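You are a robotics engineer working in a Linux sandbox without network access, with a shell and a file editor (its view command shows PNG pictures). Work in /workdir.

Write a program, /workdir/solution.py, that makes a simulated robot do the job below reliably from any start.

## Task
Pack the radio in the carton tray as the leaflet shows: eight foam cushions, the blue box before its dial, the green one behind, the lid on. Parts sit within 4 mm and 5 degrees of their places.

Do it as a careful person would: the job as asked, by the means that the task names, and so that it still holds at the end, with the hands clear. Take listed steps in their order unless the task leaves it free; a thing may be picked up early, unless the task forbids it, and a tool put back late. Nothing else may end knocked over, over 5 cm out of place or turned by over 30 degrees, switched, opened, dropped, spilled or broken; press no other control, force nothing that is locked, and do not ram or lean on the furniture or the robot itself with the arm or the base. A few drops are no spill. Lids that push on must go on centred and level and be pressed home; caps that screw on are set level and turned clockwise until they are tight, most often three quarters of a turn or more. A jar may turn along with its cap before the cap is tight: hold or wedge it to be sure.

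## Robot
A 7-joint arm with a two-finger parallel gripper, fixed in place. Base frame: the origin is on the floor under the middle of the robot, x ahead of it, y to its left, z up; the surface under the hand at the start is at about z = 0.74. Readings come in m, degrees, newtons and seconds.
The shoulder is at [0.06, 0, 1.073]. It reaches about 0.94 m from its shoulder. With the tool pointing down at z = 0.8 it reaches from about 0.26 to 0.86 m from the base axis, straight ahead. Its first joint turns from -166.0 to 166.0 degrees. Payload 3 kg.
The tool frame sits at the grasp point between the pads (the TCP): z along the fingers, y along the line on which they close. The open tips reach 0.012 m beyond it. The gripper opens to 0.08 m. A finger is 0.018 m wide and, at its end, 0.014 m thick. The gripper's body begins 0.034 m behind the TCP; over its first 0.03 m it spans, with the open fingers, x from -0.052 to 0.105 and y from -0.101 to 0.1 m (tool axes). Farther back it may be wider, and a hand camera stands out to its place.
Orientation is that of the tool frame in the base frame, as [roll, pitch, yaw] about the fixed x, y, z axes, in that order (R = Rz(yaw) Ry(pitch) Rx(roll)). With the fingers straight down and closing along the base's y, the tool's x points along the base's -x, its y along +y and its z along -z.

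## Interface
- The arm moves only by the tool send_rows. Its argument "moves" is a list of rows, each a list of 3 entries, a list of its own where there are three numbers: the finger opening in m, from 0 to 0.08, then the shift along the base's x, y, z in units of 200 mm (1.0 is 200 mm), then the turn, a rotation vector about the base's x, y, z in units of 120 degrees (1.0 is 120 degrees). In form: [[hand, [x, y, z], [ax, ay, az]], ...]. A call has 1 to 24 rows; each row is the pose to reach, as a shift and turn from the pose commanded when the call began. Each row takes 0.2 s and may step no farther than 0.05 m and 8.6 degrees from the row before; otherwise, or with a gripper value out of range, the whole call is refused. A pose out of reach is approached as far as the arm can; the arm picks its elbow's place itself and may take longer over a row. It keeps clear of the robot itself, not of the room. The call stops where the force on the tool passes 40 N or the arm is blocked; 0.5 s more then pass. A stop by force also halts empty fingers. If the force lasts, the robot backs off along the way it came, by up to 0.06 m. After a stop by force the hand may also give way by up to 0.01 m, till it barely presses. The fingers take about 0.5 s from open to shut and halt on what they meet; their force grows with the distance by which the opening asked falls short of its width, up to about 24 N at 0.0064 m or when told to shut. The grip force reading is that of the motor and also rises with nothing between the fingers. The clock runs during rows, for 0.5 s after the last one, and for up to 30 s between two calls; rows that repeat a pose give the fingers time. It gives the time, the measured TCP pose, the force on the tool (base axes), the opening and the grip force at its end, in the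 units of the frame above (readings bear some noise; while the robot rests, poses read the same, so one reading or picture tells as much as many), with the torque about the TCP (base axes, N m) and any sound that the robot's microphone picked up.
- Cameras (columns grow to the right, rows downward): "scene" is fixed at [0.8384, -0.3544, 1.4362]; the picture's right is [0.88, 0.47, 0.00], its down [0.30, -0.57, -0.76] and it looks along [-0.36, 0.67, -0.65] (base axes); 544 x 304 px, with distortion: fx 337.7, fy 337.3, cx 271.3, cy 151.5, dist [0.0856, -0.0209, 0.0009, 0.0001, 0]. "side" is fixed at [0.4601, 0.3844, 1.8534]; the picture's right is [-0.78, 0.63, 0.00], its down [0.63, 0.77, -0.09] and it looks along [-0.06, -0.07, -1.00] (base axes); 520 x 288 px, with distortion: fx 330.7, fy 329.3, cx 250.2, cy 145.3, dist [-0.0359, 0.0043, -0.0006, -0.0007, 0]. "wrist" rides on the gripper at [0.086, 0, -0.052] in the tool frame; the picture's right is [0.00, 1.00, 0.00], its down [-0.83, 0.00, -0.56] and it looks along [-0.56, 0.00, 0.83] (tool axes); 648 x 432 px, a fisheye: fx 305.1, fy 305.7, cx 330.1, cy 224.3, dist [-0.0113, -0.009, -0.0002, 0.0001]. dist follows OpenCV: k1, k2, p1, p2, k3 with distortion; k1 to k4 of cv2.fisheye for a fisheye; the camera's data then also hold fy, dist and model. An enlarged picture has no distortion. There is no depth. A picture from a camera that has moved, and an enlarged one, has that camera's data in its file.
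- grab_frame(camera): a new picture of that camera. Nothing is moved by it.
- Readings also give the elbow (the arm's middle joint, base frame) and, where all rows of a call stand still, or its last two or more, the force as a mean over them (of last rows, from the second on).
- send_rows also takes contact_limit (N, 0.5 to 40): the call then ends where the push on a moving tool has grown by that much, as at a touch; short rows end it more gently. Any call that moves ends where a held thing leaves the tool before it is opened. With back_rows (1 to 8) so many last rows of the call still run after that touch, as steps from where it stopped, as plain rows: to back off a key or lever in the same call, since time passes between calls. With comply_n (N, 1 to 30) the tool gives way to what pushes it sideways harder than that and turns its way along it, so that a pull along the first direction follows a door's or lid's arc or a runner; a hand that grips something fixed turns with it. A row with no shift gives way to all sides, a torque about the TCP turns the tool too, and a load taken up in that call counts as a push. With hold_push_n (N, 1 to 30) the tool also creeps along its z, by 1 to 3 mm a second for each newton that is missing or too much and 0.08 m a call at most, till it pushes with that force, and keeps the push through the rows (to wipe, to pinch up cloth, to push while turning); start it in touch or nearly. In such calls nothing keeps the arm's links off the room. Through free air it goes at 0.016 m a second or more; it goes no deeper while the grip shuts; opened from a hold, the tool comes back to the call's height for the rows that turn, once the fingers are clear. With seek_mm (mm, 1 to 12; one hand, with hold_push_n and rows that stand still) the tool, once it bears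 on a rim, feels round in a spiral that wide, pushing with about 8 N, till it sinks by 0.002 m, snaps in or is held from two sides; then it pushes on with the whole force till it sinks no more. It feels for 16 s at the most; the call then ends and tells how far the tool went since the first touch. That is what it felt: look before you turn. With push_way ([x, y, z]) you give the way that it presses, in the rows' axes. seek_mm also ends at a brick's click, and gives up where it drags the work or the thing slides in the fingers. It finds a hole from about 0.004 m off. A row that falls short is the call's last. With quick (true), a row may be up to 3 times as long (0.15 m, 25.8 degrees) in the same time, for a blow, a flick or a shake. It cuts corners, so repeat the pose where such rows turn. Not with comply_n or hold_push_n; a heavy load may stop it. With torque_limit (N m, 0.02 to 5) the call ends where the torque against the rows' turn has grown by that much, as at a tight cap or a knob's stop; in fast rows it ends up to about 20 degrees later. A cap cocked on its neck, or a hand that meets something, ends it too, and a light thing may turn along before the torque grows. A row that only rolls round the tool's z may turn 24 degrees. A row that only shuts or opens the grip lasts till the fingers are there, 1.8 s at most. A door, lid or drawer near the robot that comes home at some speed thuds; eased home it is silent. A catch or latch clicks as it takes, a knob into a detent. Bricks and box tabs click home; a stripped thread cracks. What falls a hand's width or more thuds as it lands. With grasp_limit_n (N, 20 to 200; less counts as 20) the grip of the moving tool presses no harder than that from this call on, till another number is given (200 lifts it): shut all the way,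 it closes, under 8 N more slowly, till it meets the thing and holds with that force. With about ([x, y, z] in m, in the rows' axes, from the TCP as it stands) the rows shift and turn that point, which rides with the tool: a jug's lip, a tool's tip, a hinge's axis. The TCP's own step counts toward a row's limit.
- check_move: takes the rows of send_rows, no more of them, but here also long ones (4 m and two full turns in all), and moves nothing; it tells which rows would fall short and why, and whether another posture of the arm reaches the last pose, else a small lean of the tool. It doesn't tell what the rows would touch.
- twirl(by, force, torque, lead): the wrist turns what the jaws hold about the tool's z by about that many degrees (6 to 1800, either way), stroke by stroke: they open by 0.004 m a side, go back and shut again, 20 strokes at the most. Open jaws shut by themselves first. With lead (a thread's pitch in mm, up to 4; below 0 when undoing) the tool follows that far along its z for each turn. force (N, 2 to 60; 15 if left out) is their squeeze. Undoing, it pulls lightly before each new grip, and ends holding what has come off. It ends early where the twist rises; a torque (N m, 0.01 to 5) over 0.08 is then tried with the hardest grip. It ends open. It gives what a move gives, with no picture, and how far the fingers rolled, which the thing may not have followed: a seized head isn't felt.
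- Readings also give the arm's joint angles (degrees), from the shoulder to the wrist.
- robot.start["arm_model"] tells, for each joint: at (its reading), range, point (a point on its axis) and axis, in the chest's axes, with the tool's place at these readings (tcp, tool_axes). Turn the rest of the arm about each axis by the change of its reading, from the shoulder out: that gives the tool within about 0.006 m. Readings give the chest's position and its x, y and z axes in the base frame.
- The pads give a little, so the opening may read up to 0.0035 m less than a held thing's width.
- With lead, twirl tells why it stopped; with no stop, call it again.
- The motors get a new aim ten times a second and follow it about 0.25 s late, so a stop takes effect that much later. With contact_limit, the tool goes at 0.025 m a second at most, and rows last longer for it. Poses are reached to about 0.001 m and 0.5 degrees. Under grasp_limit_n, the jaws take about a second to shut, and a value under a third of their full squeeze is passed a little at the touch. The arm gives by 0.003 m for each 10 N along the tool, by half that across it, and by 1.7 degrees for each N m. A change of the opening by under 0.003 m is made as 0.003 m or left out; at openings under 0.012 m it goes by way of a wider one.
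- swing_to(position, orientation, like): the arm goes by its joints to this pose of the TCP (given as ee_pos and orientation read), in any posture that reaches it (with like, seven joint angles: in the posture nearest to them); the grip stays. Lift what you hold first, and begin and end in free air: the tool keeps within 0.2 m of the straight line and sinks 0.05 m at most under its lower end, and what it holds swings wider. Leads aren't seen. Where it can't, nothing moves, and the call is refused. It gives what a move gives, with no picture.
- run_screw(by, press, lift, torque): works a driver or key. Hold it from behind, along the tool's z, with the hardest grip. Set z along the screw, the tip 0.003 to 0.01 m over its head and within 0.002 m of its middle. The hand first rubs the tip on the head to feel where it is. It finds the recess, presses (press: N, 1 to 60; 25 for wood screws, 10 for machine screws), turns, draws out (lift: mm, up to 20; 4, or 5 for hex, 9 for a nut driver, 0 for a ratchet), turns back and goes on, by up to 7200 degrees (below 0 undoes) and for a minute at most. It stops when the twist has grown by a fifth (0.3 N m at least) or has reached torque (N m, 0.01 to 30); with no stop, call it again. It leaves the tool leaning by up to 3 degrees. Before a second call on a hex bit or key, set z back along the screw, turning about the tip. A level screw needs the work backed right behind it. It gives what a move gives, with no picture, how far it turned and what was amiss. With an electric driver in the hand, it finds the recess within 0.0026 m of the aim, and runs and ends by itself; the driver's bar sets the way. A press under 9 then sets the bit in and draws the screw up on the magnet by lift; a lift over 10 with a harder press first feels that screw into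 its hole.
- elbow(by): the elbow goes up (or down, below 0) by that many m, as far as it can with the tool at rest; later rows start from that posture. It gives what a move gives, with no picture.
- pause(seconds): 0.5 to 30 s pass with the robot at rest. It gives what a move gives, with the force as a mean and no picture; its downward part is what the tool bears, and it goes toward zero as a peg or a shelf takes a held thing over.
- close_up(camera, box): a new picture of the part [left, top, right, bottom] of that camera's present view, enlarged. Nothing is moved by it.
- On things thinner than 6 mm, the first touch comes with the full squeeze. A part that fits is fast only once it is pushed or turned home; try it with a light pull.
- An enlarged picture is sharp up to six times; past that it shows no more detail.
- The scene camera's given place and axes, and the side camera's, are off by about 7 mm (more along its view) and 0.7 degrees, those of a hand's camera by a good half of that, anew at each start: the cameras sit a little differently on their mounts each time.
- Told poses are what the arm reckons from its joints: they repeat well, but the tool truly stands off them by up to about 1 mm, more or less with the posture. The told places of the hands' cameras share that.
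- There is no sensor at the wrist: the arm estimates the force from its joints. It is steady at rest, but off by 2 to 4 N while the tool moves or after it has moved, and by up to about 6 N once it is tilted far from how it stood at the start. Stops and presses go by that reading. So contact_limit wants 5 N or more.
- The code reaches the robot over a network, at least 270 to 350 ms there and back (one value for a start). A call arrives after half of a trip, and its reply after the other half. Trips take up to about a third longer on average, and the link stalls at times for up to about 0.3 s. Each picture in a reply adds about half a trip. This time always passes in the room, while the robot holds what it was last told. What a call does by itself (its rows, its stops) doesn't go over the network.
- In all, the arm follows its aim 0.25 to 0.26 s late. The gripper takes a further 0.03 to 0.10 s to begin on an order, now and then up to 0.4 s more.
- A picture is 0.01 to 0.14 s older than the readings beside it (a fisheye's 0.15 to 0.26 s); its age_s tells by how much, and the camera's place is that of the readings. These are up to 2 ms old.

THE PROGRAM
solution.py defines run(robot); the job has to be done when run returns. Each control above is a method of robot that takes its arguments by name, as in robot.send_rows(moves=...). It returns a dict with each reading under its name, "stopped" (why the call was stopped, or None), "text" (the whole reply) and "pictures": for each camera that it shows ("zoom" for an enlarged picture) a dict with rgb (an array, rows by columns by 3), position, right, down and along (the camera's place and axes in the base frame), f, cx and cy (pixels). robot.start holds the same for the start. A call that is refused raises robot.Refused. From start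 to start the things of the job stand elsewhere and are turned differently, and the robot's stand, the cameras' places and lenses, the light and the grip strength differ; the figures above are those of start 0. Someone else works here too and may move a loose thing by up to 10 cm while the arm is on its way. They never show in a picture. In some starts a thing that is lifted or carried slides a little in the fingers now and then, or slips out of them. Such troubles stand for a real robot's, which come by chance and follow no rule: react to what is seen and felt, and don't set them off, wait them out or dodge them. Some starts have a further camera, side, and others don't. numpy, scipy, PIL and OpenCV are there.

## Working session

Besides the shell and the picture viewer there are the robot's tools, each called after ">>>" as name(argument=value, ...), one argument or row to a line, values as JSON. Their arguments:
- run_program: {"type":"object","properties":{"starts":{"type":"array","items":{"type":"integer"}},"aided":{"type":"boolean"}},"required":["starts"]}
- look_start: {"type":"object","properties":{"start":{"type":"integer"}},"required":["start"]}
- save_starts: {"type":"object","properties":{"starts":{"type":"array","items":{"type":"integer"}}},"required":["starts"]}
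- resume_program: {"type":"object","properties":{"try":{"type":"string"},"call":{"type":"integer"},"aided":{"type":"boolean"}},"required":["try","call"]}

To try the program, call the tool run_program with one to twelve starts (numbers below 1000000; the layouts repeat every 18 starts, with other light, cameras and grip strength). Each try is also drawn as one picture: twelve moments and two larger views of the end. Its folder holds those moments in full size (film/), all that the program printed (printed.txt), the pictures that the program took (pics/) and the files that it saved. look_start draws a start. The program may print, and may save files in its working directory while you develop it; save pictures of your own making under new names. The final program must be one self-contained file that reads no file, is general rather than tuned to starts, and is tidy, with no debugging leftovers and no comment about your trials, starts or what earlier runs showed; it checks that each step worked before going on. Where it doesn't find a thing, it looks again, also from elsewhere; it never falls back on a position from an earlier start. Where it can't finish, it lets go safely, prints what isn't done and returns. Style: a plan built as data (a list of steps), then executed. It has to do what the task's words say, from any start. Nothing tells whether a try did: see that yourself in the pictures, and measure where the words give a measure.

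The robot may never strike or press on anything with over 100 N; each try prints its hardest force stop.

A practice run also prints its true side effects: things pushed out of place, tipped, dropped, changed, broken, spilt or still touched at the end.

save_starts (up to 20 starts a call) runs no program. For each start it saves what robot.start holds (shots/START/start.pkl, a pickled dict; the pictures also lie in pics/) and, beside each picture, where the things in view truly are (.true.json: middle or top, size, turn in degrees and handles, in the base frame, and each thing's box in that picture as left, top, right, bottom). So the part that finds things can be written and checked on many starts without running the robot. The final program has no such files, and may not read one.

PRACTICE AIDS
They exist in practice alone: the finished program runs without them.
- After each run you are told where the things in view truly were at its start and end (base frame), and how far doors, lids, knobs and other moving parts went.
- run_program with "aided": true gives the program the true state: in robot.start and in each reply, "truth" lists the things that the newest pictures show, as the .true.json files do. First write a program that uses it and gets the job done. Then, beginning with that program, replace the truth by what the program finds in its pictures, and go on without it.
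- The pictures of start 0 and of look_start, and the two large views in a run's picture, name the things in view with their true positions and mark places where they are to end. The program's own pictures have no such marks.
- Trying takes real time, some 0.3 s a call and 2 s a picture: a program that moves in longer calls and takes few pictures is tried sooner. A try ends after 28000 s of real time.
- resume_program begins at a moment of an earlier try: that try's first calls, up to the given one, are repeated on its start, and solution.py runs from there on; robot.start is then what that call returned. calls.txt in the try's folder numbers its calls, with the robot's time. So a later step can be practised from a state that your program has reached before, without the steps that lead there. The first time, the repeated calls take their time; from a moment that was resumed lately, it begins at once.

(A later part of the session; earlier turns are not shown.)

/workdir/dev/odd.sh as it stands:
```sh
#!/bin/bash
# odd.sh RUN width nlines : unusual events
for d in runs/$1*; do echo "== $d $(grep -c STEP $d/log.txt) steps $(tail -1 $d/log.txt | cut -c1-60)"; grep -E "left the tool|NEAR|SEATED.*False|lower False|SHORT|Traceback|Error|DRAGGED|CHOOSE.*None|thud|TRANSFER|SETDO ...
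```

>>> run_program(
  starts=[1313,2048,2054,2107,2096,2020,2011,2091,2086,2112,1307,1311],
  aided=true,
)

```text
start 1313: the program ran to its end; ended at 1161 s after 427 calls; force stops 0; side effects: cushion on the floor; picture: runs/080_start1313/film.png
truly, at the start (base frame, m): shallow carton tray middle [0.521, 0.489, 0.757], turned -9.0 degrees; foam cushion cap middle [0.106, 0.692, 0.777], turned -53.0 degrees; foam cushion cap middle [0.161, 0.618, 0.777], turned 37.0 degrees; foam cushion cap middle [0.216, 0.545, 0.777], turned 127.0 degrees; foam cushion cap middle [0.296, 0.605, 0.777], turned -143.0 degrees; foam cushion cap middle [0.241, 0.678, 0.777], turned 169.0 degrees; foam cushion cap middle [0.186, 0.752, 0.777], turned -97.0 degrees; foam cushion cap middle [0.321, 0.738, 0.777], turned -5.0 degrees; foam cushion cap middle [0.376, 0.665, 0.777], turned 81.0 degrees; red table radio middle [0.588, 0.209, 0.802], turned -53.0 degrees; blue lead box middle [0.659, 0.114, 0.811], turned 37.0 degrees; green aerial box middle [0.685, 0.079, 0.811], turned 37.0 degrees; carton lid with a handle middle [0.755, 0.285, 0.773], turned -53.0 degrees; board for the radio middle [0.701, 0.233, 0.755], turned -53.0 degrees
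truly, at the end (base frame, m): shallow carton tray middle [0.521, 0.488, 0.757], turned -8.0 degrees; foam cushion cap middle [0.585, 0.433, 0.772], turned 82.0 degrees; foam cushion cap middle [0.445, 0.453, 0.772], turned -8.0 degrees; foam cushion cap middle [0.458, 0.544, 0.772], turned -98.0 degrees; foam cushion cap middle [0.598, 0.523, 0.772], turned 172.0 degrees; foam cushion cap middle [0.598, 0.522, 0.842], turned 154.0 degrees; foam cushion cap middle [0.46, 0.542, 0.842], turned 150.0 degrees; foam cushion cap middle [0.585, 0.432, 0.842], turned 145.0 degrees; foam cushion cap middle [0.587, 0.245, 0.025], turned -122.0 degrees; red table radio middle [0.522, 0.487, 0.815], turned -9.0 degrees; blue lead box middle [0.512, 0.424, 0.804], turned -8.0 degrees; green aerial box middle [0.531, 0.551, 0.804], turned -9.0 degrees; carton lid with a handle middle [0.755, 0.285, 0.773], turned -53.0 degrees
Stopped because no cushion is to be seen. Not done: high cushion 1, tuck in the cushions, lid

start 2048: the program ran to its end; ended at 797 s after 353 calls; force stops 1, the hardest at 40 N; side effects: none; picture: runs/080_start2048/film.png
truly, at the start (base frame, m): shallow carton tray middle [0.512, 0.435, 0.757], turned 136.0 degrees; foam cushion cap middle [0.089, 0.585, 0.777], turned -38.0 degrees; foam cushion cap middle [0.161, 0.528, 0.777], turned 52.0 degrees; foam cushion cap middle [0.234, 0.472, 0.777], turned 142.0 degrees; foam cushion cap middle [0.296, 0.55, 0.777], turned -128.0 degrees; foam cushion cap middle [0.223, 0.607, 0.777], turned -176.0 degrees; foam cushion cap middle [0.15, 0.664, 0.777], turned -82.0 degrees; foam cushion cap middle [0.284, 0.686, 0.777], turned 10.0 degrees; foam cushion cap middle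 [0.357, 0.629, 0.777], turned 96.0 degrees; red table radio middle [0.571, 0.156, 0.802], turned -50.0 degrees; blue lead box middle [0.647, 0.065, 0.811], turned 40.0 degrees; green aerial box middle [0.676, 0.032, 0.811], turned 40.0 degrees; carton lid with a handle middle [0.734, 0.243, 0.773], turned -50.0 degrees; board for foam cushions middle [0.235, 0.623, 0.744], turned -38.0 degrees; leaflet for the packed radio middle [0.691, 0.611, 0.873], turned -48.0 degrees
truly, at the end (base frame, m): shallow carton tray middle [0.511, 0.436, 0.757], turned 137.0 degrees; foam cushion cap middle [0.532, 0.354, 0.772], turned 47.0 degrees; foam cushion cap middle [0.428, 0.45, 0.772], turned -43.0 degrees; foam cushion cap middle [0.49, 0.518, 0.772], turned -133.0 degrees; foam cushion cap middle [0.594, 0.422, 0.772], turned 137.0 degrees; foam cushion cap middle [0.43, 0.45, 0.842], turned -3.0 degrees; foam cushion cap middle [0.534, 0.355, 0.842], turned 103.0 degrees; foam cushion cap middle [0.491, 0.517, 0.842], turned -96.0 degrees; foam cushion cap middle [0.595, 0.422, 0.842], turned -173.0 degrees; red table radio middle [0.512, 0.436, 0.815], turned 137.0 degrees; blue lead box middle [0.554, 0.483, 0.804], turned 137.0 degrees; green aerial box middle [0.467, 0.389, 0.804], turned 137.0 degrees; carton lid with a handle middle [0.511, 0.436, 0.872], turned 138.0 degrees; board for foam cushions middle [0.235, 0.623, 0.744], turned -38.0 degrees; leaflet for the packed radio middle [0.691, 0.611, 0.873], turned -48.0 degrees; board for the radio middle [0.683, 0.187, 0.755], turned -50.0 degrees

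start 2054: the program ran to its end; ended at 980 s after 397 calls; force stops 0; side effects: none; picture: runs/080_start2054/film.png
truly, at the start (base frame, m): shallow carton tray middle [0.655, 0.389, 0.757], turned -29.0 degrees; foam cushion cap middle [0.236, 0.566, 0.777], turned -48.0 degrees; foam cushion cap middle [0.298, 0.498, 0.777], turned 42.0 degrees; foam cushion cap middle [0.36, 0.43, 0.777], turned 132.0 degrees; foam cushion cap middle [0.434, 0.497, 0.777], turned -138.0 degrees; foam cushion cap middle [0.372, 0.565, 0.777], turned 174.0 degrees; foam cushion cap middle [0.31, 0.633, 0.777], turned -92.0 degrees; foam cushion cap middle [0.445, 0.633, 0.777], turned 0.0 degrees; foam cushion cap middle [0.507, 0.565, 0.777], turned 87.0 degrees; red table radio middle [0.693, 0.085, 0.802], turned -11.0 degrees; blue lead box middle [0.794, -0.016, 0.811], turned 43.0 degrees; green aerial box middle [0.824, -0.049, 0.811], turned 43.0 degrees; carton lid with a handle middle [0.873, 0.164, 0.773], turned -47.0 degrees; board for the radio middle [0.824, 0.106, 0.755], turned -47.0 degrees
truly, at the end (base frame, m): shallow carton tray middle [0.653, 0.39, 0.757], turned -27.0 degrees; foam cushion cap middle [0.695, 0.317, 0.772], turned 63.0 degrees; foam cushion cap middle [0.569, 0.382, 0.772], turned -27.0 degrees; foam cushion cap middle [0.611, 0.463, 0.772], turned -117.0 degrees; foam cushion cap middle [0.737, 0.398, 0.772], turned 153.0 degrees; foam cushion cap middle [0.737, 0.398, 0.842], turned -163.0 degrees; foam cushion cap middle [0.612, 0.462, 0.842], turned -87.0 degrees; foam cushion cap middle [0.696, 0.317, 0.842], turned 107.0 degrees; foam cushion cap middle [0.571, 0.381, 0.842], turned 33.0 degrees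; red table radio middle [0.654, 0.389, 0.815], turned -27.0 degrees; blue lead box middle [0.623, 0.332, 0.804], turned -27.0 degrees; green aerial box middle [0.683, 0.446, 0.804], turned -27.0 degrees; carton lid with a handle middle [0.653, 0.389, 0.872], turned -27.0 degrees; board for the radio middle [0.824, 0.106, 0.755], turned -47.0 degrees; leaflet for the packed radio middle [0.814, 0.564, 0.873], turned -44.0 degrees

start 2107: the program ran to its end; ended at 832 s after 352 calls; force stops 0; side effects: none; picture: runs/080_start2107/film.png
truly, at the start (base frame, m): shallow carton tray middle [0.516, 0.423, 0.757], turned -25.0 degrees; foam cushion cap middle [0.172, 0.629, 0.777], turned -44.0 degrees; foam cushion cap middle [0.238, 0.565, 0.777], turned 46.0 degrees; foam cushion cap middle [0.305, 0.501, 0.777], turned 136.0 degrees; foam cushion cap middle [0.374, 0.573, 0.777], turned -134.0 degrees; foam cushion cap middle [0.308, 0.637, 0.777], turned 178.0 degrees; foam cushion cap middle [0.241, 0.701, 0.777], turned -88.0 degrees; foam cushion cap middle [0.377, 0.709, 0.777], turned 4.0 degrees; foam cushion cap middle [0.443, 0.645, 0.777], turned 90.0 degrees; red table radio middle [0.623, 0.172, 0.802], turned -7.0 degrees; blue lead box middle [0.715, 0.074, 0.811], turned 40.0 degrees; green aerial box middle [0.743, 0.041, 0.811], turned 40.0 degrees; carton lid with a handle middle [0.802, 0.251, 0.773], turned -50.0 degrees; board for the radio middle [0.751, 0.195, 0.755], turned -50.0 degrees
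truly, at the end (base frame, m): shallow carton tray middle [0.517, 0.422, 0.757], turned -24.0 degrees; foam cushion cap middle [0.563, 0.352, 0.772], turned 66.0 degrees; foam cushion cap middle [0.434, 0.41, 0.772], turned -24.0 degrees; foam cushion cap middle [0.471, 0.493, 0.772], turned -114.0 degrees; foam cushion cap middle [0.6, 0.436, 0.772], turned 156.0 degrees; foam cushion cap middle [0.564, 0.353, 0.842], turned 115.0 degrees; foam cushion cap middle [0.472, 0.492, 0.842], turned -73.0 degrees; foam cushion cap middle [0.6, 0.436, 0.842], turned -160.0 degrees; foam cushion cap middle [0.436, 0.41, 0.842], turned 30.0 degrees; red table radio middle [0.518, 0.423, 0.815], turned -24.0 degrees; blue lead box middle [0.49, 0.364, 0.804], turned -24.0 degrees; green aerial box middle [0.543, 0.481, 0.804], turned -24.0 degrees; carton lid with a handle middle [0.517, 0.422, 0.872], turned -24.0 degrees; board for the radio middle [0.751, 0.195, 0.755], turned -50.0 degrees; leaflet for the packed radio middle [0.739, 0.64, 0.873], turned -45.0 degrees

start 2096: the program ran to its end; ended at 803 s after 350 calls; force stops 0; side effects: none; picture: runs/080_start2096/film.png
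truly, at the start (base frame, m): shallow carton tray middle [0.523, 0.368, 0.757], turned 124.0 degrees; foam cushion cap middle [0.054, 0.572, 0.777], turned -41.0 degrees; foam cushion cap middle [0.123, 0.511, 0.777], turned 49.0 degrees; foam cushion cap middle [0.192, 0.451, 0.777], turned 139.0 degrees; foam cushion cap middle [0.258, 0.526, 0.777], turned -131.0 degrees; foam cushion cap middle [0.189, 0.587, 0.777], turned -179.0 degrees; foam cushion cap middle [0.119, 0.647, 0.777], turned -85.0 degrees; foam cushion cap middle [0.255, 0.662, 0.777], turned 7.0 degrees; foam cushion cap middle [0.324, 0.601, 0.777], turned 93.0 degrees; red table radio middle [0.566, 0.09, 0.802], turned -50.0 degrees; blue lead box middle [0.642, 0.0, 0.811], turned 40.0 degrees; green aerial box middle [0.671, -0.034, 0.811], turned 40.0 degrees; carton lid with a handle middle [0.729, 0.177, 0.773], turned -50.0 degrees; board for the radio middle [0.678, 0.121, 0.755], turned -50.0 degrees
truly, at the end (base frame, m): shallow carton tray middle [0.522, 0.367, 0.757], turned 125.0 degrees; foam cushion cap middle [0.525, 0.283, 0.772], turned 35.0 degrees; foam cushion cap middle [0.444, 0.399, 0.772], turned -55.0 degrees; foam cushion cap middle [0.519, 0.452, 0.772], turned -145.0 degrees; foam cushion cap middle [0.6, 0.336, 0.772], turned 125.0 degrees; foam cushion cap middle [0.445, 0.4, 0.842], turned -20.0 degrees; foam cushion cap middle [0.525, 0.285, 0.842], turned 84.0 degrees; foam cushion cap middle [0.519, 0.452, 0.842], turned -104.0 degrees; foam cushion cap middle [0.6, 0.337, 0.842], turned 178.0 degrees; red table radio middle [0.522, 0.369, 0.815], turned 125.0 degrees; blue lead box middle [0.575, 0.405, 0.804], turned 125.0 degrees; green aerial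 box middle [0.469, 0.332, 0.804], turned 125.0 degrees; carton lid with a handle middle [0.522, 0.367, 0.872], turned 125.0 degrees; leaflet for the packed radio middle [0.623, 0.6, 0.873], turned -46.0 degrees; board for foam cushions middle [0.202, 0.602, 0.744], turned -41.0 degrees; board for the radio middle [0.678, 0.121, 0.755], turned -50.0 degrees

start 2020: the program ran to its end; ended at 800 s after 345 calls; force stops 0; side effects: none; picture: runs/080_start2020/film.png
truly, at the start (base frame, m): shallow carton tray middle [0.579, 0.498, 0.757], turned -44.0 degrees; foam cushion cap middle [0.188, 0.628, 0.777], turned -41.0 degrees; foam cushion cap middle [0.257, 0.568, 0.777], turned 49.0 degrees; foam cushion cap middle [0.326, 0.507, 0.777], turned 139.0 degrees; foam cushion cap middle [0.392, 0.582, 0.777], turned -131.0 degrees; foam cushion cap middle [0.323, 0.643, 0.777], turned -179.0 degrees; foam cushion cap middle [0.254, 0.703, 0.777], turned -85.0 degrees; foam cushion cap middle [0.389, 0.718, 0.777], turned 7.0 degrees; foam cushion cap middle [0.458, 0.657, 0.777], turned 93.0 degrees; red table radio middle [0.681, 0.18, 0.802], turned 132.0 degrees; blue lead box middle [0.76, 0.109, 0.811], turned 47.0 degrees; green aerial box middle [0.792, 0.079, 0.811], turned 47.0 degrees; carton lid with a handle middle [0.859, 0.262, 0.773], turned -26.0 degrees; board for the radio middle [0.781, 0.234, 0.755], turned -43.0 degrees
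truly, at the end (base frame, m): shallow carton tray middle [0.58, 0.498, 0.757], turned -44.0 degrees; foam cushion cap middle [0.6, 0.415, 0.772], turned 46.0 degrees; foam cushion cap middle [0.497, 0.513, 0.772], turned -44.0 degrees; foam cushion cap middle [0.561, 0.579, 0.772], turned -134.0 degrees; foam cushion cap middle [0.663, 0.482, 0.772], turned 136.0 degrees; foam cushion cap middle [0.601, 0.416, 0.842], turned 98.0 degrees; foam cushion cap middle [0.562, 0.578, 0.842], turned -89.0 degrees; foam cushion cap middle [0.663, 0.482, 0.842], turned 179.0 degrees; foam cushion cap middle [0.499, 0.513, 0.842], turned 5.0 degrees; red table radio middle [0.581, 0.497, 0.815], turned -44.0 degrees; blue lead box middle [0.536, 0.45, 0.804], turned 136.0 degrees; green aerial box middle [0.625, 0.542, 0.804], turned 136.0 degrees; carton lid with a handle middle [0.579, 0.496, 0.872], turned 136.0 degrees; board for foam cushions middle [0.336, 0.658, 0.744], turned -41.0 degrees; leaflet for the packed radio middle [0.741, 0.691, 0.873], turned -45.0 degrees

start 2011: the program ran to its end; ended at 822 s after 351 calls; force stops 1, the hardest at 40 N; side effects: none; picture: runs/080_start2011/film.png
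truly, at the start (base frame, m): shallow carton tray middle [0.537, 0.369, 0.757], turned 61.0 degrees; foam cushion cap middle [0.102, 0.6, 0.777], turned -43.0 degrees; foam cushion cap middle [0.17, 0.538, 0.777], turned 47.0 degrees; foam cushion cap middle [0.237, 0.475, 0.777], turned 137.0 degrees; foam cushion cap middle [0.305, 0.548, 0.777], turned -133.0 degrees; foam cushion cap middle [0.238, 0.611, 0.777], turned 179.0 degrees; foam cushion cap middle [0.17, 0.674, 0.777], turned -87.0 degrees; foam cushion cap middle [0.306, 0.684, 0.777], turned 5.0 degrees; foam cushion cap middle [0.373, 0.622, 0.777], turned 91.0 degrees; red table radio middle [0.593, 0.109, 0.802], turned 125.0 degrees; blue lead box middle [0.695, 0.009, 0.811], turned 44.0 degrees; green aerial box middle [0.725, -0.023, 0.811], turned 44.0 degrees; carton lid with a handle middle [0.769, 0.191, 0.773], turned -46.0 degrees; board for foam cushions middle [0.251, 0.626, 0.744], turned -43.0 degrees
truly, at the end (base frame, m): shallow carton tray middle [0.538, 0.368, 0.757], turned 62.0 degrees; foam cushion cap middle [0.463, 0.327, 0.772], turned -28.0 degrees; foam cushion cap middle [0.531, 0.452, 0.772], turned -118.0 degrees; foam cushion cap middle [0.612, 0.409, 0.772], turned 152.0 degrees; foam cushion cap middle [0.544, 0.284, 0.772], turned 62.0 degrees; foam cushion cap middle [0.465, 0.328, 0.842], turned 9.0 degrees; foam cushion cap middle [0.612, 0.409, 0.842], turned -160.0 degrees; foam cushion cap middle [0.545, 0.286, 0.842], turned 104.0 degrees; foam cushion cap middle [0.532, 0.453, 0.842], turned -70.0 degrees; red table radio middle [0.538, 0.369, 0.815], turned -118.0 degrees; blue lead box middle [0.481, 0.398, 0.804], turned 62.0 degrees; green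 aerial box middle [0.594, 0.338, 0.804], turned 62.0 degrees; carton lid with a handle middle [0.537, 0.369, 0.872], turned 62.0 degrees; board for the radio middle [0.722, 0.132, 0.755], turned -46.0 degrees; leaflet for the packed radio middle [0.714, 0.571, 0.873], turned -47.0 degrees

start 2091: the program ran to its end; ended at 791 s after 350 calls; force stops 0; side effects: none; picture: runs/080_start2091/film.png
truly, at the start (base frame, m): shallow carton tray middle [0.475, 0.514, 0.757], turned -111.0 degrees; foam cushion cap middle [0.078, 0.685, 0.777], turned -50.0 degrees; foam cushion cap middle [0.138, 0.615, 0.777], turned 40.0 degrees; foam cushion cap middle [0.198, 0.545, 0.777], turned 130.0 degrees; foam cushion cap middle [0.274, 0.61, 0.777], turned -140.0 degrees; foam cushion cap middle [0.214, 0.68, 0.777], turned 172.0 degrees; foam cushion cap middle [0.154, 0.75, 0.777], turned -94.0 degrees; foam cushion cap middle [0.29, 0.745, 0.777], turned -2.0 degrees; foam cushion cap middle [0.35, 0.675, 0.777], turned 85.0 degrees; red table radio middle [0.582, 0.209, 0.802], turned 106.0 degrees; blue lead box middle [0.686, 0.113, 0.811], turned 45.0 degrees; green aerial box middle [0.717, 0.082, 0.811], turned 45.0 degrees; carton lid with a handle middle [0.757, 0.297, 0.773], turned -45.0 degrees; board for foam cushions middle [0.229, 0.693, 0.744], turned -50.0 degrees
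truly, at the end (base frame, m): shallow carton tray middle [0.473, 0.515, 0.757], turned -110.0 degrees; foam cushion cap middle [0.405, 0.464, 0.772], turned -20.0 degrees; foam cushion cap middle [0.455, 0.597, 0.772], turned -110.0 degrees; foam cushion cap middle [0.541, 0.565, 0.772], turned 160.0 degrees; foam cushion cap middle [0.491, 0.432, 0.772], turned 70.0 degrees; foam cushion cap middle [0.456, 0.596, 0.842], turned -80.0 degrees; foam cushion cap middle [0.407, 0.464, 0.842], turned 41.0 degrees; foam cushion cap middle [0.541, 0.564, 0.842], turned -166.0 degrees; foam cushion cap middle [0.492, 0.432, 0.842], turned 124.0 degrees; red table radio middle [0.474, 0.514, 0.815], turned 70.0 degrees; blue lead box middle [0.533, 0.492, 0.804], turned 70.0 degrees; green aerial box middle [0.412, 0.538, 0.804], turned 70.0 degrees; carton lid with a handle middle [0.474, 0.514, 0.872], turned 70.0 degrees; board for the radio middle [0.711, 0.237, 0.755], turned -45.0 degrees; leaflet for the packed radio middle [0.671, 0.692, 0.873], turned -46.0 degrees

start 2086: the program ran to its end; ended at 937 s after 395 calls; force stops 0; side effects: none; picture: runs/080_start2086/film.png
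truly, at the start (base frame, m): shallow carton tray middle [0.633, 0.4, 0.757], turned -44.0 degrees; foam cushion cap middle [0.286, 0.572, 0.777], turned -51.0 degrees; foam cushion cap middle [0.344, 0.5, 0.777], turned 39.0 degrees; foam cushion cap middle [0.402, 0.429, 0.777], turned 129.0 degrees; foam cushion cap middle [0.479, 0.492, 0.777], turned -141.0 degrees; foam cushion cap middle [0.421, 0.564, 0.777], turned 171.0 degrees; foam cushion cap middle [0.363, 0.635, 0.777], turned -95.0 degrees; foam cushion cap middle [0.499, 0.627, 0.777], turned -3.0 degrees; foam cushion cap middle [0.557, 0.555, 0.777], turned 83.0 degrees; red table radio middle [0.706, 0.138, 0.802], turned -28.0 degrees; blue lead box middle [0.827, 0.042, 0.811], turned 45.0 degrees; green aerial box middle [0.858, 0.011, 0.811], turned 45.0 degrees; carton lid with a handle middle [0.898, 0.226, 0.773], turned -45.0 degrees; board for foam cushions middle [0.437, 0.576, 0.744], turned -51.0 degrees
truly, at the end (base frame, m): shallow carton tray middle [0.634, 0.4, 0.757], turned -44.0 degrees; foam cushion cap middle [0.653, 0.318, 0.772], turned 46.0 degrees; foam cushion cap middle [0.552, 0.417, 0.772], turned -44.0 degrees; foam cushion cap middle [0.616, 0.483, 0.772], turned -134.0 degrees; foam cushion cap middle [0.717, 0.384, 0.772], turned 136.0 degrees; foam cushion cap middle [0.554, 0.417, 0.842], turned -6.0 degrees; foam cushion cap middle [0.655, 0.319, 0.842], turned 105.0 degrees; foam cushion cap middle [0.617, 0.482, 0.842], turned -102.0 degrees; foam cushion cap middle [0.718, 0.383, 0.842], turned -176.0 degrees; red table radio middle [0.636, 0.4, 0.815], turned 136.0 degrees; blue lead box middle [0.681, 0.446, 0.804], turned 135.0 degrees; green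 aerial box middle [0.589, 0.354, 0.804], turned 136.0 degrees; carton lid with a handle middle [0.636, 0.4, 0.872], turned 136.0 degrees; board for the radio middle [0.852, 0.166, 0.755], turned -45.0 degrees; leaflet for the packed radio middle [0.845, 0.607, 0.873], turned -44.0 degrees; board for foam cushions middle [0.437, 0.576, 0.744], turned -51.0 degrees

start 2112: the program ran to its end; ended at 914 s after 378 calls; force stops 0; side effects: none; picture: runs/080_start2112/film.png
truly, at the start (base frame, m): shallow carton tray middle [0.46, 0.366, 0.757], turned -88.0 degrees; foam cushion cap middle [0.093, 0.628, 0.777], turned -49.0 degrees; foam cushion cap middle [0.153, 0.559, 0.777], turned 41.0 degrees; foam cushion cap middle [0.213, 0.49, 0.777], turned 131.0 degrees; foam cushion cap middle [0.289, 0.555, 0.777], turned -139.0 degrees; foam cushion cap middle [0.228, 0.625, 0.777], turned 173.0 degrees; foam cushion cap middle [0.168, 0.694, 0.777], turned -93.0 degrees; foam cushion cap middle [0.304, 0.69, 0.777], turned -1.0 degrees; foam cushion cap middle [0.364, 0.621, 0.777], turned 85.0 degrees; red table radio middle [0.59, 0.133, 0.802], turned -61.0 degrees; blue lead box middle [0.677, 0.034, 0.811], turned 39.0 degrees; green aerial box middle [0.704, 0.0, 0.811], turned 39.0 degrees; carton lid with a handle middle [0.766, 0.21, 0.773], turned -51.0 degrees; board for foam cushions middle [0.243, 0.638, 0.744], turned -49.0 degrees; leaflet for the packed radio middle [0.679, 0.624, 0.873], turned -45.0 degrees
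truly, at the end (base frame, m): shallow carton tray middle [0.46, 0.364, 0.757], turned -87.0 degrees; foam cushion cap middle [0.417, 0.291, 0.772], turned 3.0 degrees; foam cushion cap middle [0.411, 0.433, 0.772], turned -87.0 degrees; foam cushion cap middle [0.503, 0.437, 0.772], turned -177.0 degrees; foam cushion cap middle [0.509, 0.295, 0.772], turned 93.0 degrees; foam cushion cap middle [0.419, 0.291, 0.842], turned 55.0 degrees; foam cushion cap middle [0.503, 0.436, 0.842], turned -140.0 degrees; foam cushion cap middle [0.51, 0.296, 0.842], turned 142.0 degrees; foam cushion cap middle [0.412, 0.432, 0.842], turned -46.0 degrees; red table radio middle [0.461, 0.363, 0.815], turned -87.0 degrees; blue lead box middle [0.395, 0.362, 0.804], turned 92.0 degrees; green aerial box middle [0.524, 0.368, 0.804], turned 92.0 degrees; carton lid with a handle middle [0.46, 0.363, 0.872], turned 93.0 degrees; board for the radio middle [0.714, 0.155, 0.755], turned -51.0 degrees; leaflet for the packed radio middle [0.679, 0.624, 0.873], turned -45.0 degrees

start 1307: the program ran to its end; ended at 823 s after 360 calls; force stops 0; side effects: none; picture: runs/080_start1307/film.png
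truly, at the start (base frame, m): shallow carton tray middle [0.46, 0.465, 0.757], turned 106.0 degrees; foam cushion cap middle [0.087, 0.666, 0.777], turned -35.0 degrees; foam cushion cap middle [0.162, 0.613, 0.777], turned 55.0 degrees; foam cushion cap middle [0.237, 0.56, 0.777], turned 145.0 degrees; foam cushion cap middle [0.295, 0.642, 0.777], turned -125.0 degrees; foam cushion cap middle [0.22, 0.695, 0.777], turned -173.0 degrees; foam cushion cap middle [0.145, 0.747, 0.777], turned -79.0 degrees; foam cushion cap middle [0.277, 0.776, 0.777], turned 13.0 degrees; foam cushion cap middle [0.353, 0.723, 0.777], turned 99.0 degrees; red table radio middle [0.595, 0.21, 0.802], turned -54.0 degrees; blue lead box middle [0.665, 0.115, 0.811], turned 36.0 degrees; green aerial box middle [0.692, 0.079, 0.811], turned 36.0 degrees; carton lid with a handle middle [0.763, 0.286, 0.773], turned -54.0 degrees; board for the radio middle [0.708, 0.234, 0.755], turned -54.0 degrees
truly, at the end (base frame, m): shallow carton tray middle [0.461, 0.462, 0.757], turned 106.0 degrees; foam cushion cap middle [0.437, 0.381, 0.772], turned 16.0 degrees; foam cushion cap middle [0.398, 0.518, 0.772], turned -74.0 degrees; foam cushion cap middle [0.524, 0.407, 0.772], turned 106.0 degrees; foam cushion cap middle [0.485, 0.543, 0.772], turned -164.0 degrees; foam cushion cap middle [0.437, 0.383, 0.842], turned 67.0 degrees; foam cushion cap middle [0.486, 0.543, 0.842], turned -125.0 degrees; foam cushion cap middle [0.524, 0.407, 0.842], turned 151.0 degrees; foam cushion cap middle [0.398, 0.519, 0.842], turned -43.0 degrees; red table radio middle [0.461, 0.463, 0.815], turned -74.0 degrees; blue lead box middle [0.399, 0.444, 0.804], turned 106.0 degrees; green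 aerial box middle [0.523, 0.478, 0.804], turned 106.0 degrees; carton lid with a handle middle [0.461, 0.461, 0.872], turned -74.0 degrees; board for foam cushions middle [0.231, 0.711, 0.744], turned -35.0 degrees; leaflet for the packed radio middle [0.724, 0.653, 0.873], turned -46.0 degrees

start 1311: the program ran to its end; ended at 836 s after 371 calls; force stops 0; side effects: none; picture: runs/080_start1311/film.png
truly, at the start (base frame, m): shallow carton tray middle [0.718, 0.01, 0.757], turned -72.0 degrees; foam cushion cap middle [0.599, 0.414, 0.777], turned -89.0 degrees; foam cushion cap middle [0.601, 0.322, 0.777], turned 1.0 degrees; foam cushion cap middle [0.602, 0.23, 0.777], turned 91.0 degrees; foam cushion cap middle [0.702, 0.232, 0.777], turned -179.0 degrees; foam cushion cap middle [0.701, 0.324, 0.777], turned 133.0 degrees; foam cushion cap middle [0.699, 0.416, 0.777], turned -133.0 degrees; foam cushion cap middle [0.801, 0.325, 0.777], turned -41.0 degrees; foam cushion cap middle [0.802, 0.233, 0.777], turned 45.0 degrees; red table radio middle [0.613, -0.24, 0.802], turned 66.0 degrees; blue lead box middle [0.607, -0.414, 0.811], turned -2.0 degrees; green aerial box middle [0.606, -0.458, 0.811], turned -2.0 degrees; carton lid with a handle middle [0.789, -0.34, 0.773], turned -92.0 degrees
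truly, at the end (base frame, m): shallow carton tray middle [0.719, 0.009, 0.757], turned -71.0 degrees; foam cushion cap middle [0.699, -0.073, 0.772], turned 19.0 degrees; foam cushion cap middle [0.652, 0.061, 0.772], turned -71.0 degrees; foam cushion cap middle [0.739, 0.091, 0.772], turned -161.0 degrees; foam cushion cap middle [0.786, -0.042, 0.772], turned 109.0 degrees; foam cushion cap middle [0.699, -0.072, 0.842], turned 72.0 degrees; foam cushion cap middle [0.74, 0.09, 0.842], turned -124.0 degrees; foam cushion cap middle [0.786, -0.043, 0.842], turned 159.0 degrees; foam cushion cap middle [0.654, 0.061, 0.842], turned -31.0 degrees; red table radio middle [0.719, 0.009, 0.815], turned -71.0 degrees; blue lead box middle [0.658, -0.01, 0.804], turned -71.0 degrees; green aerial box middle [0.78, 0.03, 0.804], turned -71.0 degrees; carton lid with a handle middle [0.719, 0.009, 0.872], turned -71.0 degrees; board for the radio middle [0.714, -0.347, 0.755], turned -92.0 degrees; leaflet for the packed radio middle [1.015, -0.116, 0.873], turned -89.0 degrees
```

```bash
cd /workdir; dev/odd.sh 080 210 12
```

```text
== runs/080_start1307 15 steps [358 822s] END real 1217 cpu 83
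[321 736s] TUCK [(90, [np.float64(1.6)])]
[358 822s] SCORE low 0.7/0,0.9/0,1.0/0,0.7/0 high 2.0,0.4,1.0,1.6 radio 1.0/0 blue  0.6/0 green 2.0/0 lid 1.0/0
== runs/080_start1311 14 steps [369 835s] END real 1190 cpu 85
[369 835s] SCORE low 0.5/0,0.5/0,0.5/0,1.3/0 high 1.2,1.3,0.4,1.6 radio 0.0/0 blue  2.2/0 green 0.6/0 lid 0.0/0
== runs/080_start1313 15 steps [419 1160s] END real 2033 cpu 677
[309 735s] STOP  [460.  545.3 869.2] F [0.1, -1.0, 0.9] w 0.0483 heard: thud
[318 756s] SEATED False high (-70.1, -45.1, 52, 0)
[322 768s] SEATED False high (-70.1, -45.1, 52, 0)
[372 948s] NEAR [443. 454. 842.] [('shallo', [521, 488, 757], 0), ('foam c', [445, 453, 772], 0), ('foam c', [458, 544, 772], 0), ('foam c', [460, 542, 842], 90), ('red ta', [522, 487, 815], 0), ('blue l', [512
[418 1128s] PRINT Stopped because no cushion is to be seen. Not done: high cushion 1, tuck in the cushions, lid
[419 1160s] SCORE low 0.5/0,1.0/0,1.1/0,0.8/0,769.9/24T125 high 1.7,3.2,0.6 radio 1.4/1 blue  0.5/0 green 1.7/1 lid 325.2/45
== runs/080_start2011 14 steps [349 821s] END real 1187 cpu 81
[68 175s] STOP row 1: the force on the tool passed its limit at 40 N (the readings are from after the stop) [244.9 454.  800. ] F [0.1, -0.9, -0.7] w 0.008
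[349 821s] SCORE low 1.1/0,0.5/0,0.3/0,1.3/0 high 1.4,0.1,2.3,1.5 radio 1.0/0 blue  0.7/0 green 1.5/0 lid 1.4/0
== runs/080_start2020 14 steps [343 799s] END real 1174 cpu 82
[343 799s] SCORE low 1.1/0,1.3/0,1.4/0,0.4/0 high 1.9,2.7,0.2,2.4 radio 1.4/0 blue  1.7/0 green 2.8/0 lid 2.2/0
== runs/080_start2048 14 steps [351 796s] END real 1166 cpu 81
[73 179s] lower False [-0.  -0.5 38.5][ 0.   0.  -0.2] [-0.5 -2.6 -1.2]
[313 713s] STOP row 6: the force on the tool passed its limit at 40 N (the readings are from after the stop) [525.5 354.4 870.1] F [1.5, -1.4, 0.0] w 0.0435
[351 796s] SCORE low 0.5/0,0.9/0,0.5/0,0.9/0 high 2.4,2.7,1.2,1.0 radio 1.0/0 blue  1.5/0 green 0.7/0 lid 0.0/1
== runs/080_start2054 17 steps [395 978s] END real 1339 cpu 113
[317 767s] TUCK [(180, [np.float64(1.9)])]
[339 826s] STOP row 4: the held thing left the tool [872.4 164.1 929.2] F [-0.5, -0.6, -0.8] w 0.0
[346 841s] FINDPACK [653.5 389.8 756.8]
[352 863s] NEAR [873. 164. 897.] [('carton', [874, 164, 773], 0)]
[356 884s] TUCK [(270, [np.float64(1.8)])]
[395 978s] SCORE low 0.5/0,0.8/0,0.5/0,0.8/0 high 0.8,1.8,0.7,2.2 radio 1.4/0 blue  0.6/0 green 2.0/0 lid 1.0/0
== runs/080_start2086 17 steps [393 936s] END real 1335 cpu 101
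[211 481s] CHOOSE high (-70.1, -45.1, 52, 0) None
[211 481s] TRANSFER high [557. 556. 777.] -> high lean 15 head 36
[218 507s] SETDOWN [483.9 491.9 750. ] lean 15 head 93
[342 804s] TUCK [(270, [np.float64(2.4)])]
[355 843s] CHOOSE lid (0, 0, 85.5, 0) None
[355 843s] DRAGGED from lid [898.2 226.7 761.4] tilt 0
[359 859s] DRAGGED to True [798.2 226.5 761.4] lean 0
[393 936s] SCORE low 0.5/0,1.3/0,1.3/0,0.4/0 high 3.1,2.4,2.2,1.2 radio 2.0/0 blue  2.0/1 green 0.8/0 lid 2.0/0
== runs/080_start2091 14 steps [348 790s] END real 1172 cpu 82
[348 790s] SCORE low 0.6/0,1.1/0,1.1/0,1.1/0 high 2.4,1.5,2.0,0.6 radio 1.4/0 blue  1.4/0 green 0.8/0 lid 1.4/0
== runs/080_start2096 14 steps [348 802s] END real 1167 cpu 81
[228 518s] STOP row 5: the held thing left the tool [597.7 340.7 869.4] F [2.0, -1.2, 0.4] w 0.048
[348 802s] SCORE low 0.6/0,0.6/0,0.5/0,0.9/0 high 1.9,2.5,0.5,1.8 radio 2.0/0 blue  0.8/0 green 2.3/0 lid 0.0/0
== runs/080_start2107 14 steps [350 830s] END real 1190 cpu 81
[350 830s] SCORE low 1.0/0,1.3/0,0.4/0,1.1/0 high 2.1,1.5,1.0,2.8 radio 1.4/0 blue  1.5/0 green 0.7/0 lid 0.0/0
== runs/080_start2112 16 steps [376 913s] END real 1271 cpu 93
[254 602s] NEAR [227. 625. 777.] [('foam c', [173, 604, 777], 90), ('foam c', [168, 694, 777], 90), ('foam c', [304, 690, 777], 90)]
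[285 684s] SEATED False blue (0, -64.5, -18, 0)
[376 913s] SCORE low 0.9/0,0.9/0,0.9/0,0.9/0 high 1.3,1.5,0.6,1.7 radio 1.4/0 blue  1.4/1 green 1.1/1 lid 1.0/0
```

```bash
cd /workdir; grep -n "STEP\|skew" runs/080_start1313/log.txt | cut -c1-120
```

```text
1:[0 0s] STEP 1 find the tray
174:[35 100s] skew [ 0.2 -4.5  3. ] [-0.4  0.5 -0.5] gains [100.  114.  119.2]
175:[35 100s] STEP 2 low cushion 1
188:[58 151s] STEP 3 low cushion 2
202:[82 206s] STEP 4 low cushion 3
218:[105 255s] STEP 5 low cushion 4
235:[128 308s] STEP 6 radio
254:[153 363s] STEP 7 find the dial
256:[155 368s] STEP 8 blue box
274:[181 422s] STEP 9 green box
293:[208 483s] STEP 10 high cushion 1
309:[236 553s] STEP 11 high cushion 2
326:[263 619s] STEP 12 high cushion 3
344:[290 686s] STEP 13 high cushion 4
368:[322 768s] STEP 14 high cushion 1
737:[379 1000s] STEP 15 high cushion 1
```

```bash
cd /workdir; sed -n 344,372p runs/080_start1313/log.txt | cut -c1-220; sed -n 300,316p runs/080_start1313/calls.txt | cut -c1-200; echo; grep -B8 -A6 "40 N" runs/080_start2048/log.txt | cut -c1-200; sed -n 308,318p runs/080_start2048/calls.txt | cut -c1-200
```

```text
[290 686s] STEP 13 high cushion 4
[294 698s]   v81+82 inspect highx1 0.78/298 moved [-4.5  3.  -3.6][0.6 0.3 0. ] vs [-2.6 -0.2 -1.1] yaw 22.6 tilt 0.6/90
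[294 698s]   v81+82 inspect highx1 0.77/298 moved [ 0.1 -0.2 -0. ][ 0.1  0.  -0. ] vs [-2.7 -0.2 -1.2] yaw 22.6 tilt 0.1/90
[294 698s] CHOOSE high (-70.1, 45.1, 52, 270) ((0, 2, 41), 'head 2 pitch 0')
[296 703s]   v83 pick highx1 0.85/116 moved [ 0.5 -0.7  0.6][ 0.  -0.  -0.3] vs [-1.8 -0.5 -0.6] yaw 22.3 tilt 0.2/90
[299 709s] fingers 0 -> 25.5 F [-1.4 -1.9  2.6]
[303 720s] elbow JOINTS [71.0, 32.3, -19.6, 95.1, 12.6, 54.6, 55.7] [0.1618, 0.213, 1.299]
[305 722s]   v84 see_held highx1 0.77/107 moved [ 1.2  0.4 -0.8][-0.1  1.  -0.6] 
[305 722s]   v84 see_group trayx11 0.77/420 moved [-1.2 -0.5  0.4][ 0.1  0.1 -0.1] vs [-2.1  0.4  0.2] yaw 0.3 tilt 0.2/0
[306 724s]   err [-0.  -0.2  0.3] [0.2 0.3 0.1] F [-1.5  0.2  0. ]
[307 727s]   err [ 0.5 -0.6  0.2] [0.2 0.3 0.1] F [-0.7 -1.2  1.7]
[307 727s] lower True [0.4 0.2 0.2][-0.3  0.2  0.1] [-0.7 -1.2  1.7]
[309 735s] STOP  [460.  545.3 869.2] F [0.1, -1.0, 0.9] w 0.0483 heard: thud
[318 756s]   v85+86 see_group trayx12 0.63/1787 moved [-0.5  1.7  0.1][-0.2 -0.1  0.4] vs [-0.9  0.8 -0.1] yaw -0.3 tilt 0.2/0
[318 756s]   v85+86 see_group radiox5 0.56/1083 moved [ 0.1  0.2 -0.1][ 0.2 -0.1 -0.3] vs [-2.6  0.7 -0.2] yaw 0.3 tilt 0.2/0
[318 756s]   v85+86 is_seated bluex1 0.83/159 moved [-0.6  0.1 -0.6][ 0.2 -0.1  0.1] vs [-0.9  0.5 -0.9] yaw 0.4 tilt 0.2/0
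[318 756s]   v85+86 is_seated greenx1 0.83/81 moved [ 1.3 -0.1  0. ][-0.   0.   0.2] vs [-1.7  0.5 -0.3] yaw 0.9 tilt 0.0/0
[318 756s]   v85+86 is_seated highx1 0.06/275 moved [-7.5 -6.9 -0.2][-0.1 -0.2  0.4] vs [-10.3  -5.   69.5] yaw -0.3 tilt 0.3/0
[318 756s] SEATED False high (-70.1, -45.1, 52, 0)
[322 768s]   v87+88 is_seated highx1 0.05/265 moved [ 2.6 -8.  -0.1][-0.1 -0.   1.1] vs [-0.5 -7.6 69.6] yaw 0.5 tilt 0.1/0
[322 768s] SEATED False high (-70.1, -45.1, 52, 0)
[322 768s]   v85+86 is_seated highx1 0.74/272 moved [ 0.2  0.  -0.2][-0.  -0.1  1.4] vs [-1.1  0.5 -0.5] yaw 27.0 tilt 0.1/90
[322 768s]   v85+86 is_seated highx1 0.72/223 moved [-0.2 -0.1 -0. ][-0.2  0.1 -0.3] vs [-1.1  0.9 -0.3] yaw 17.3 tilt 0.2/90
[322 768s]   v85+86 is_seated highx1 0.79/208 moved [-0.1  0.1 -0.1][0.  0.2 0.7] vs [-3.1  0.8 -0.4] yaw 22.1 tilt 0.2/90
[322 768s] STEP 14 high cushion 1
[326 777s]   v89+90 inspect highx1 0.00/228 moved [11.6 13.6 -3. ][ 1.7 -1.3  4.3] vs [11.  11.6 66.7] yaw 3.7 tilt 2.1/0
[333 793s]   v91 discover_level highx1 0.30/118 moved [-0.3 -1.5  1. ][ 0. -0. 89.] vs [ -3.6 120.    2. ] yaw 31.0 tilt 0.0/0
[333 793s]   v91 discover_level lowx1 0.00/0 moved [-0.  0.  0.][ 0.  0. -0.] vs [89.1 -6.5  1. ] yaw 2.0 tilt 0.0/0
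[333 793s]   v91 discover_level highx1 0.76/37 moved [ 1.6 11.8  4.7][ 0.   0.  -2.3] vs [105.7  20.7   5.7] yaw -0.3 tilt 0.0/0
300 710.9 s send_rows
301 715.6 s send_rows
302 718.3 s send_rows
303 720.2 s elbow
304 722.1 s send_rows
305 722.5 s grab_frame
306 724.5 s send_rows
307 727.3 s send_rows
308 729.3 s send_rows
309 735.4 s send_rows
310 737.3 s send_rows
311 741.3 s send_rows
312 744.6 s send_rows
313 745.7 s send_rows
314 747.3 s send_rows
315 750.6 s send_rows
316 751.0 s grab_frame

[298 680s] CHOOSE high (-70.1, 45.1, 52, 270) ((0, 2, 41), 'head 14 pitch 0')
[301 688s]   v84 pick highx1 0.85/116 moved [-0.  -0.3  0.1][0.  0.  0.3] vs [ 0.1  0.8 -0.1] yaw 44.8 tilt 0.2/90
[304 694s] fingers 0 -> 27.6 F [-0.2 -0.9  2.6]
[309 704s]   v85 see_held highx1 0.81/108 moved [ 0.7 -0.4  0.3][-0.2 -1.   0.1] 
[309 704s]   v85 see_group trayx11 0.76/430 moved [-0.1 -0.3  0.4][-0.1 -0.1  0. ] vs [0.1 1.2 0.2] yaw 0.1 tilt 0.2/0
[310 706s]   err [-0.2  0.2  0.3] [-0.   0.   0.1] F [ 1.  -1.4 -0.7]
[311 709s]   err [0.2 0.1 0.1] [ 0.1 -0.   0.1] F [ 1.  -3.   1.1]
[311 709s] lower True [ 0.2 -0.1  0.1][ 0.  -0.1  0.1] [ 1.  -3.   1.1]
[313 713s] STOP row 6: the force on the tool passed its limit at 40 N (the readings are from after the stop) [525.5 354.4 870.1] F [1.5, -1.4, 0.0] w 0.0435
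[322 733s]   v86+87 see_group trayx12 0.74/1766 moved [0.7 0.1 0.2][-0.1  0.   0.5] vs [-0.3  1.5 -0. ] yaw 0.6 tilt 0.1/0
[322 733s]   v86+87 see_group radiox5 0.75/1079 moved [ 0.  -0.4 -0. ][-0.3 -0.2  0.3] vs [-1.2  1.5 -0.1] yaw -0.4 tilt 0.4/0
[322 733s]   v86+87 is_seated bluex1 0.83/80 moved [-0.9  0.2 -0. ][-0.  -0.1 -0.4] vs [ 0.3  0.6 -0.3] yaw 0.1 tilt 0.1/0
[322 733s]   v86+87 is_seated greenx1 0.81/139 moved [-0.1 -0.3 -0.1][ 0.1  0.  -0.8] vs [ 0.1  1.5 -0.4] yaw -0.3 tilt 0.1/0
[322 733s]   v86+87 is_seated highx1 0.74/221 moved [0.2 0.7 0.1][-0.1  0.  -0.4] vs [-0.4  0.6 -0.2] yaw -31.8 tilt 0.1/90
[322 733s]   v86+87 is_seated highx1 0.75/253 moved [-0.7 -0.2  0.4][-0.   0.1 -0. ] vs [-0.4  0.5  0.1] yaw 41.6 tilt 0.1/90
308 704.1 s send_rows
309 704.4 s grab_frame
310 706.2 s send_rows
311 709.0 s send_rows
312 711.0 s send_rows
313 713.0 s send_rows
314 714.8 s send_rows
315 718.3 s send_rows
316 721.5 s send_rows
317 722.7 s send_rows
318 724.2 s send_rows
```

```bash
cd /workdir; grep -H -E "STOP.*(40 N|thud|left the tool)" runs/0[4-9]*/log.txt | grep -v MEDDLE | sed 's/runs\///; s/\/log.txt//; s/the force on the tool passed its limit at//; s/(the readings are from after the stop)//' | grep -E "w 0.0[3-6]|40 N" | cut -c1-150 | tail -50; ls -d runs/0[4-9]*/log.txt | wc -l
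```

```text
043_start62:[311 737s] STOP row 5: the held thing left the tool [596.2 341.7 869.1] F [2.2, 0.8, 0.8] w 0.0481
043_start68:[300 722s] STOP row 2:  40 N  [526.5 353.5 869.3] F [-1.6, -1.0, 4.5] w 0.038
044_start75:[541 1446s] STOP row 3: the held thing left the tool [496.4 432.7 869.1] F [-1.2, 0.4, -0.2] w 0.0486
044_start78:[339 812s] STOP row 4: the held thing left the tool [421.  293.9 868.9] F [-2.1, -2.0, 1.9] w 0.048
044_start78:[448 1124s] STOP row 5: the held thing left the tool [503.1 296.2 871.7] F [3.4, -1.5, 2.6] w 0.0485
045_start89:[145 352s] STOP row 1:  40 N  [102.3 713.7 799.2] F [-0.4, 0.8, 1.8] w 0.0079
046_start87:[227 1268s] STOP row 5: the held thing left the tool [761.6  37.1 868.3] F [-0.1, 0.1, 1.5] w 0.0493
048_start1008:[52 142s] STOP row 2:  40 N  [566.1 316.5 796.3] F [-0.4, 2.8, 1.0] w 0.0074
064_start1101:[254 606s] STOP row 3: the held thing left the tool [544.1 562.6 870.5] F [0.3, -0.3, -0.1] w 0.0489
064_start1101:[281 671s] STOP row 2: the held thing left the tool [456.3 596.2 868.6] F [-0.6, 1.0, 0.3] w 0.0473
064_start1103:[343 820s] STOP row 5: the held thing left the tool [526.9 382.7 869.2] F [-1.8, -1.8, 0.4] w 0.048
064_start1104:[238 553s] STOP row 5: the held thing left the tool [409.  427.3 868.9] F [-0.6, 0.9, 1.1] w 0.0483
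067_start1208:[78 199s] STOP row 1:  40 N  [365.3 410.1 798.9] F [-1.3, -0.4, -0.5] w 0.0078
080_start1313:[309 735s] STOP  [460.  545.3 869.2] F [0.1, -1.0, 0.9] w 0.0483 heard: thud
080_start2011:[68 175s] STOP row 1:  40 N  [244.9 454.  800. ] F [0.1, -0.9, -0.7] w 0.008
080_start2048:[313 713s] STOP row 6:  40 N  [525.5 354.4 870.1] F [1.5, -1.4, 0.0] w 0.0435
080_start2096:[228 518s] STOP row 5: the held thing left the tool [597.7 340.7 869.4] F [2.0, -1.2, 0.4] w 0.048
74
```

```bash
cd /workdir; for v in 1 2 3 4; do echo "--- v$v"; grep -n -E "^ *HIGH_CAP: |set_fingers\(0|squeeze|swell|Hold = " src_v$v/*.py | cut -c1-210 | head -12; done; ls runs | sed 's/_start.*//' | uniq -c | awk '{printf "%s(%s) ",$2,$1}'; for f in runs/00[1-9]*/solution.py runs/01*/solution.py; do echo "$(dirname $f | cut -c6-) $(grep -h -o -E "set_fingers\((hold\.squeeze|0|[a-z_.]*squeeze[^,)]*)[^)]*\)" $f | head -1) $(grep -h -E "^ *HIGH_CAP: " $f | head -1 | cut -c1-130)"; done | awk '{k=$0; sub(/^[^ ]* /,"",k); if(k!=p) print; p=k}'
```

```text
--- v1
src_v1/60_steps.py:5:Hold = namedtuple("Hold", "tips heading width opening aside", defaults=[(0, 0)])
src_v1/60_steps.py:8:    HIGH_CAP: [Hold((2, 0, 41), 0, 56, 68, (-3.5, -8.5)), Hold((0, 2, 41), 90, 56, 68, (-8.5, -3.5))],
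src_v1/60_steps.py:93:            arm.set_fingers(0)
src_v1/60_steps.py:139:        """Slides a cushion home. One that hangs over the radio is kept against it while the foam swells."""
--- v2
src_v2/60_steps.py:6:Hold = namedtuple("Hold", "tips heading width opening offset", defaults=[None])
src_v2/60_steps.py:9:    HIGH_CAP: [Hold((2, 0, 41), 0, 56, 68, (-3.5, -8.5, 1.5)), Hold((0, 2, 41), 90, 56, 68, (-8.5, -3.5, 1.5))],
src_v2/60_steps.py:19:    HIGH_CAP: [Hold((19, 0, 32), 0, 56, 68), Hold((0, 19, 32), 90, 56, 68)],
src_v2/60_steps.py:167:            arm.set_fingers(0, grasp_limit_n=SOFT_GRIP if part.shape.soft else FULL_GRIP)
src_v2/60_steps.py:227:            # The wall's inner face, 10 mm from the middle, is kept at the radio while the foam swells.
--- v3
src_v3/60_steps.py:6:Hold = namedtuple("Hold", "tips heading width opening offset", defaults=[None])
src_v3/60_steps.py:9:    HIGH_CAP: [Hold((2, 0, 41), 0, 56, 68, (-3.5, -8.5, 1.5)), Hold((0, 2, 41), 90, 56, 68, (-8.5, -3.5, 1.5))],
src_v3/60_steps.py:19:    HIGH_CAP: [Hold((19, 0, 32), 0, 56, 68), Hold((0, 19, 32), 90, 56, 68)],
src_v3/60_steps.py:197:            arm.set_fingers(0, grasp_limit_n=LIGHT_GRIP if part.shape in BOXES + LYING else FULL_GRIP)
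src_v3/60_steps.py:239:            # The wall's inner face, 10 mm from the middle, is kept at the radio while the foam swells.
--- v4
src_v4/60_steps.py:6:Hold = namedtuple("Hold", "tips heading width opening offset", defaults=[None])
src_v4/60_steps.py:9:    HIGH_CAP: [Hold((2, 0, 41), 0, 56, 68, (-3.5, -8.5, 1.5)), Hold((0, 2, 41), 90, 56, 68, (-8.5, -3.5, 1.5))],
src_v4/60_steps.py:19:    HIGH_CAP: [Hold((19, 0, 32), 0, 56, 68), Hold((0, 19, 32), 90, 56, 68), Hold((-19, 0, 32), 0, 56, 68)],
src_v4/60_steps.py:217:            arm.set_fingers(0, grasp_limit_n=LIGHT_GRIP if part.shape in BOXES + LYING else FULL_GRIP)
src_v4/60_steps.py:259:            # The wall's inner face, 10 mm from the middle, is kept at the radio while the foam swells.
002(1) 003(1) 004(1) 005(1) 006(1) 008(6) 009(1) 010(1) 011(1) 012(1) 013(2) 014(2) 015(2) 016(2) 017(1) 018(2) 019(1) 020(1) 021(6) 022(12) 023(1) 024(6) 025(1) 026(1) 027(1) 028(8) 029(8) 030(1) 031(12) 032(8) 033(1) 034(6) 035(1) 036(1) 037(1) 038(1) 039(6) 040(1) 041(1) 042(1) 043(12) 044(8) 045(8) 046(1) 047(12) 048(3) 049(1) 050(1) 051(1) 052(1) 053(1) 054(1) 055(1) 056(1) 057(1) 058(1) 059(1) 060(1) 061(1) 062(1) 063(1) 064(12) 065(1) 066(12) 067(1) 068(1) 069(1) 070(1) 071(1) 072(1) 073(12) 080(12) 002_start0  
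009_start0 set_fingers(0)     HIGH_CAP: [Hold((4, 0, 41), 0, 56, 68), Hold((0, 4, 41), 90, 56, 68)],
013_start0 set_fingers(0)     HIGH_CAP: [Hold((2, 0, 41), 0, 56, 68, 49, (-2.5, -7.5)), Hold((0, 2, 41), 90, 56, 68, 49, (-7.5, -2.5))],
015_start0 set_fingers(0)     HIGH_CAP: [Hold((2, 0, 41), 0, 56, 68, (-3.5, -8.5), (1.5, 1)), Hold((0, 2, 41), 90, 56, 68, (-8.5, -3.5), (1, 1.5))],
016_start0 set_fingers(0)     HIGH_CAP: [Hold((2, 0, 41), 0, 56, 68, (-3.5, -8.5)), Hold((0, 2, 41), 90, 56, 68, (-8.5, -3.5))],
019_start0  
```

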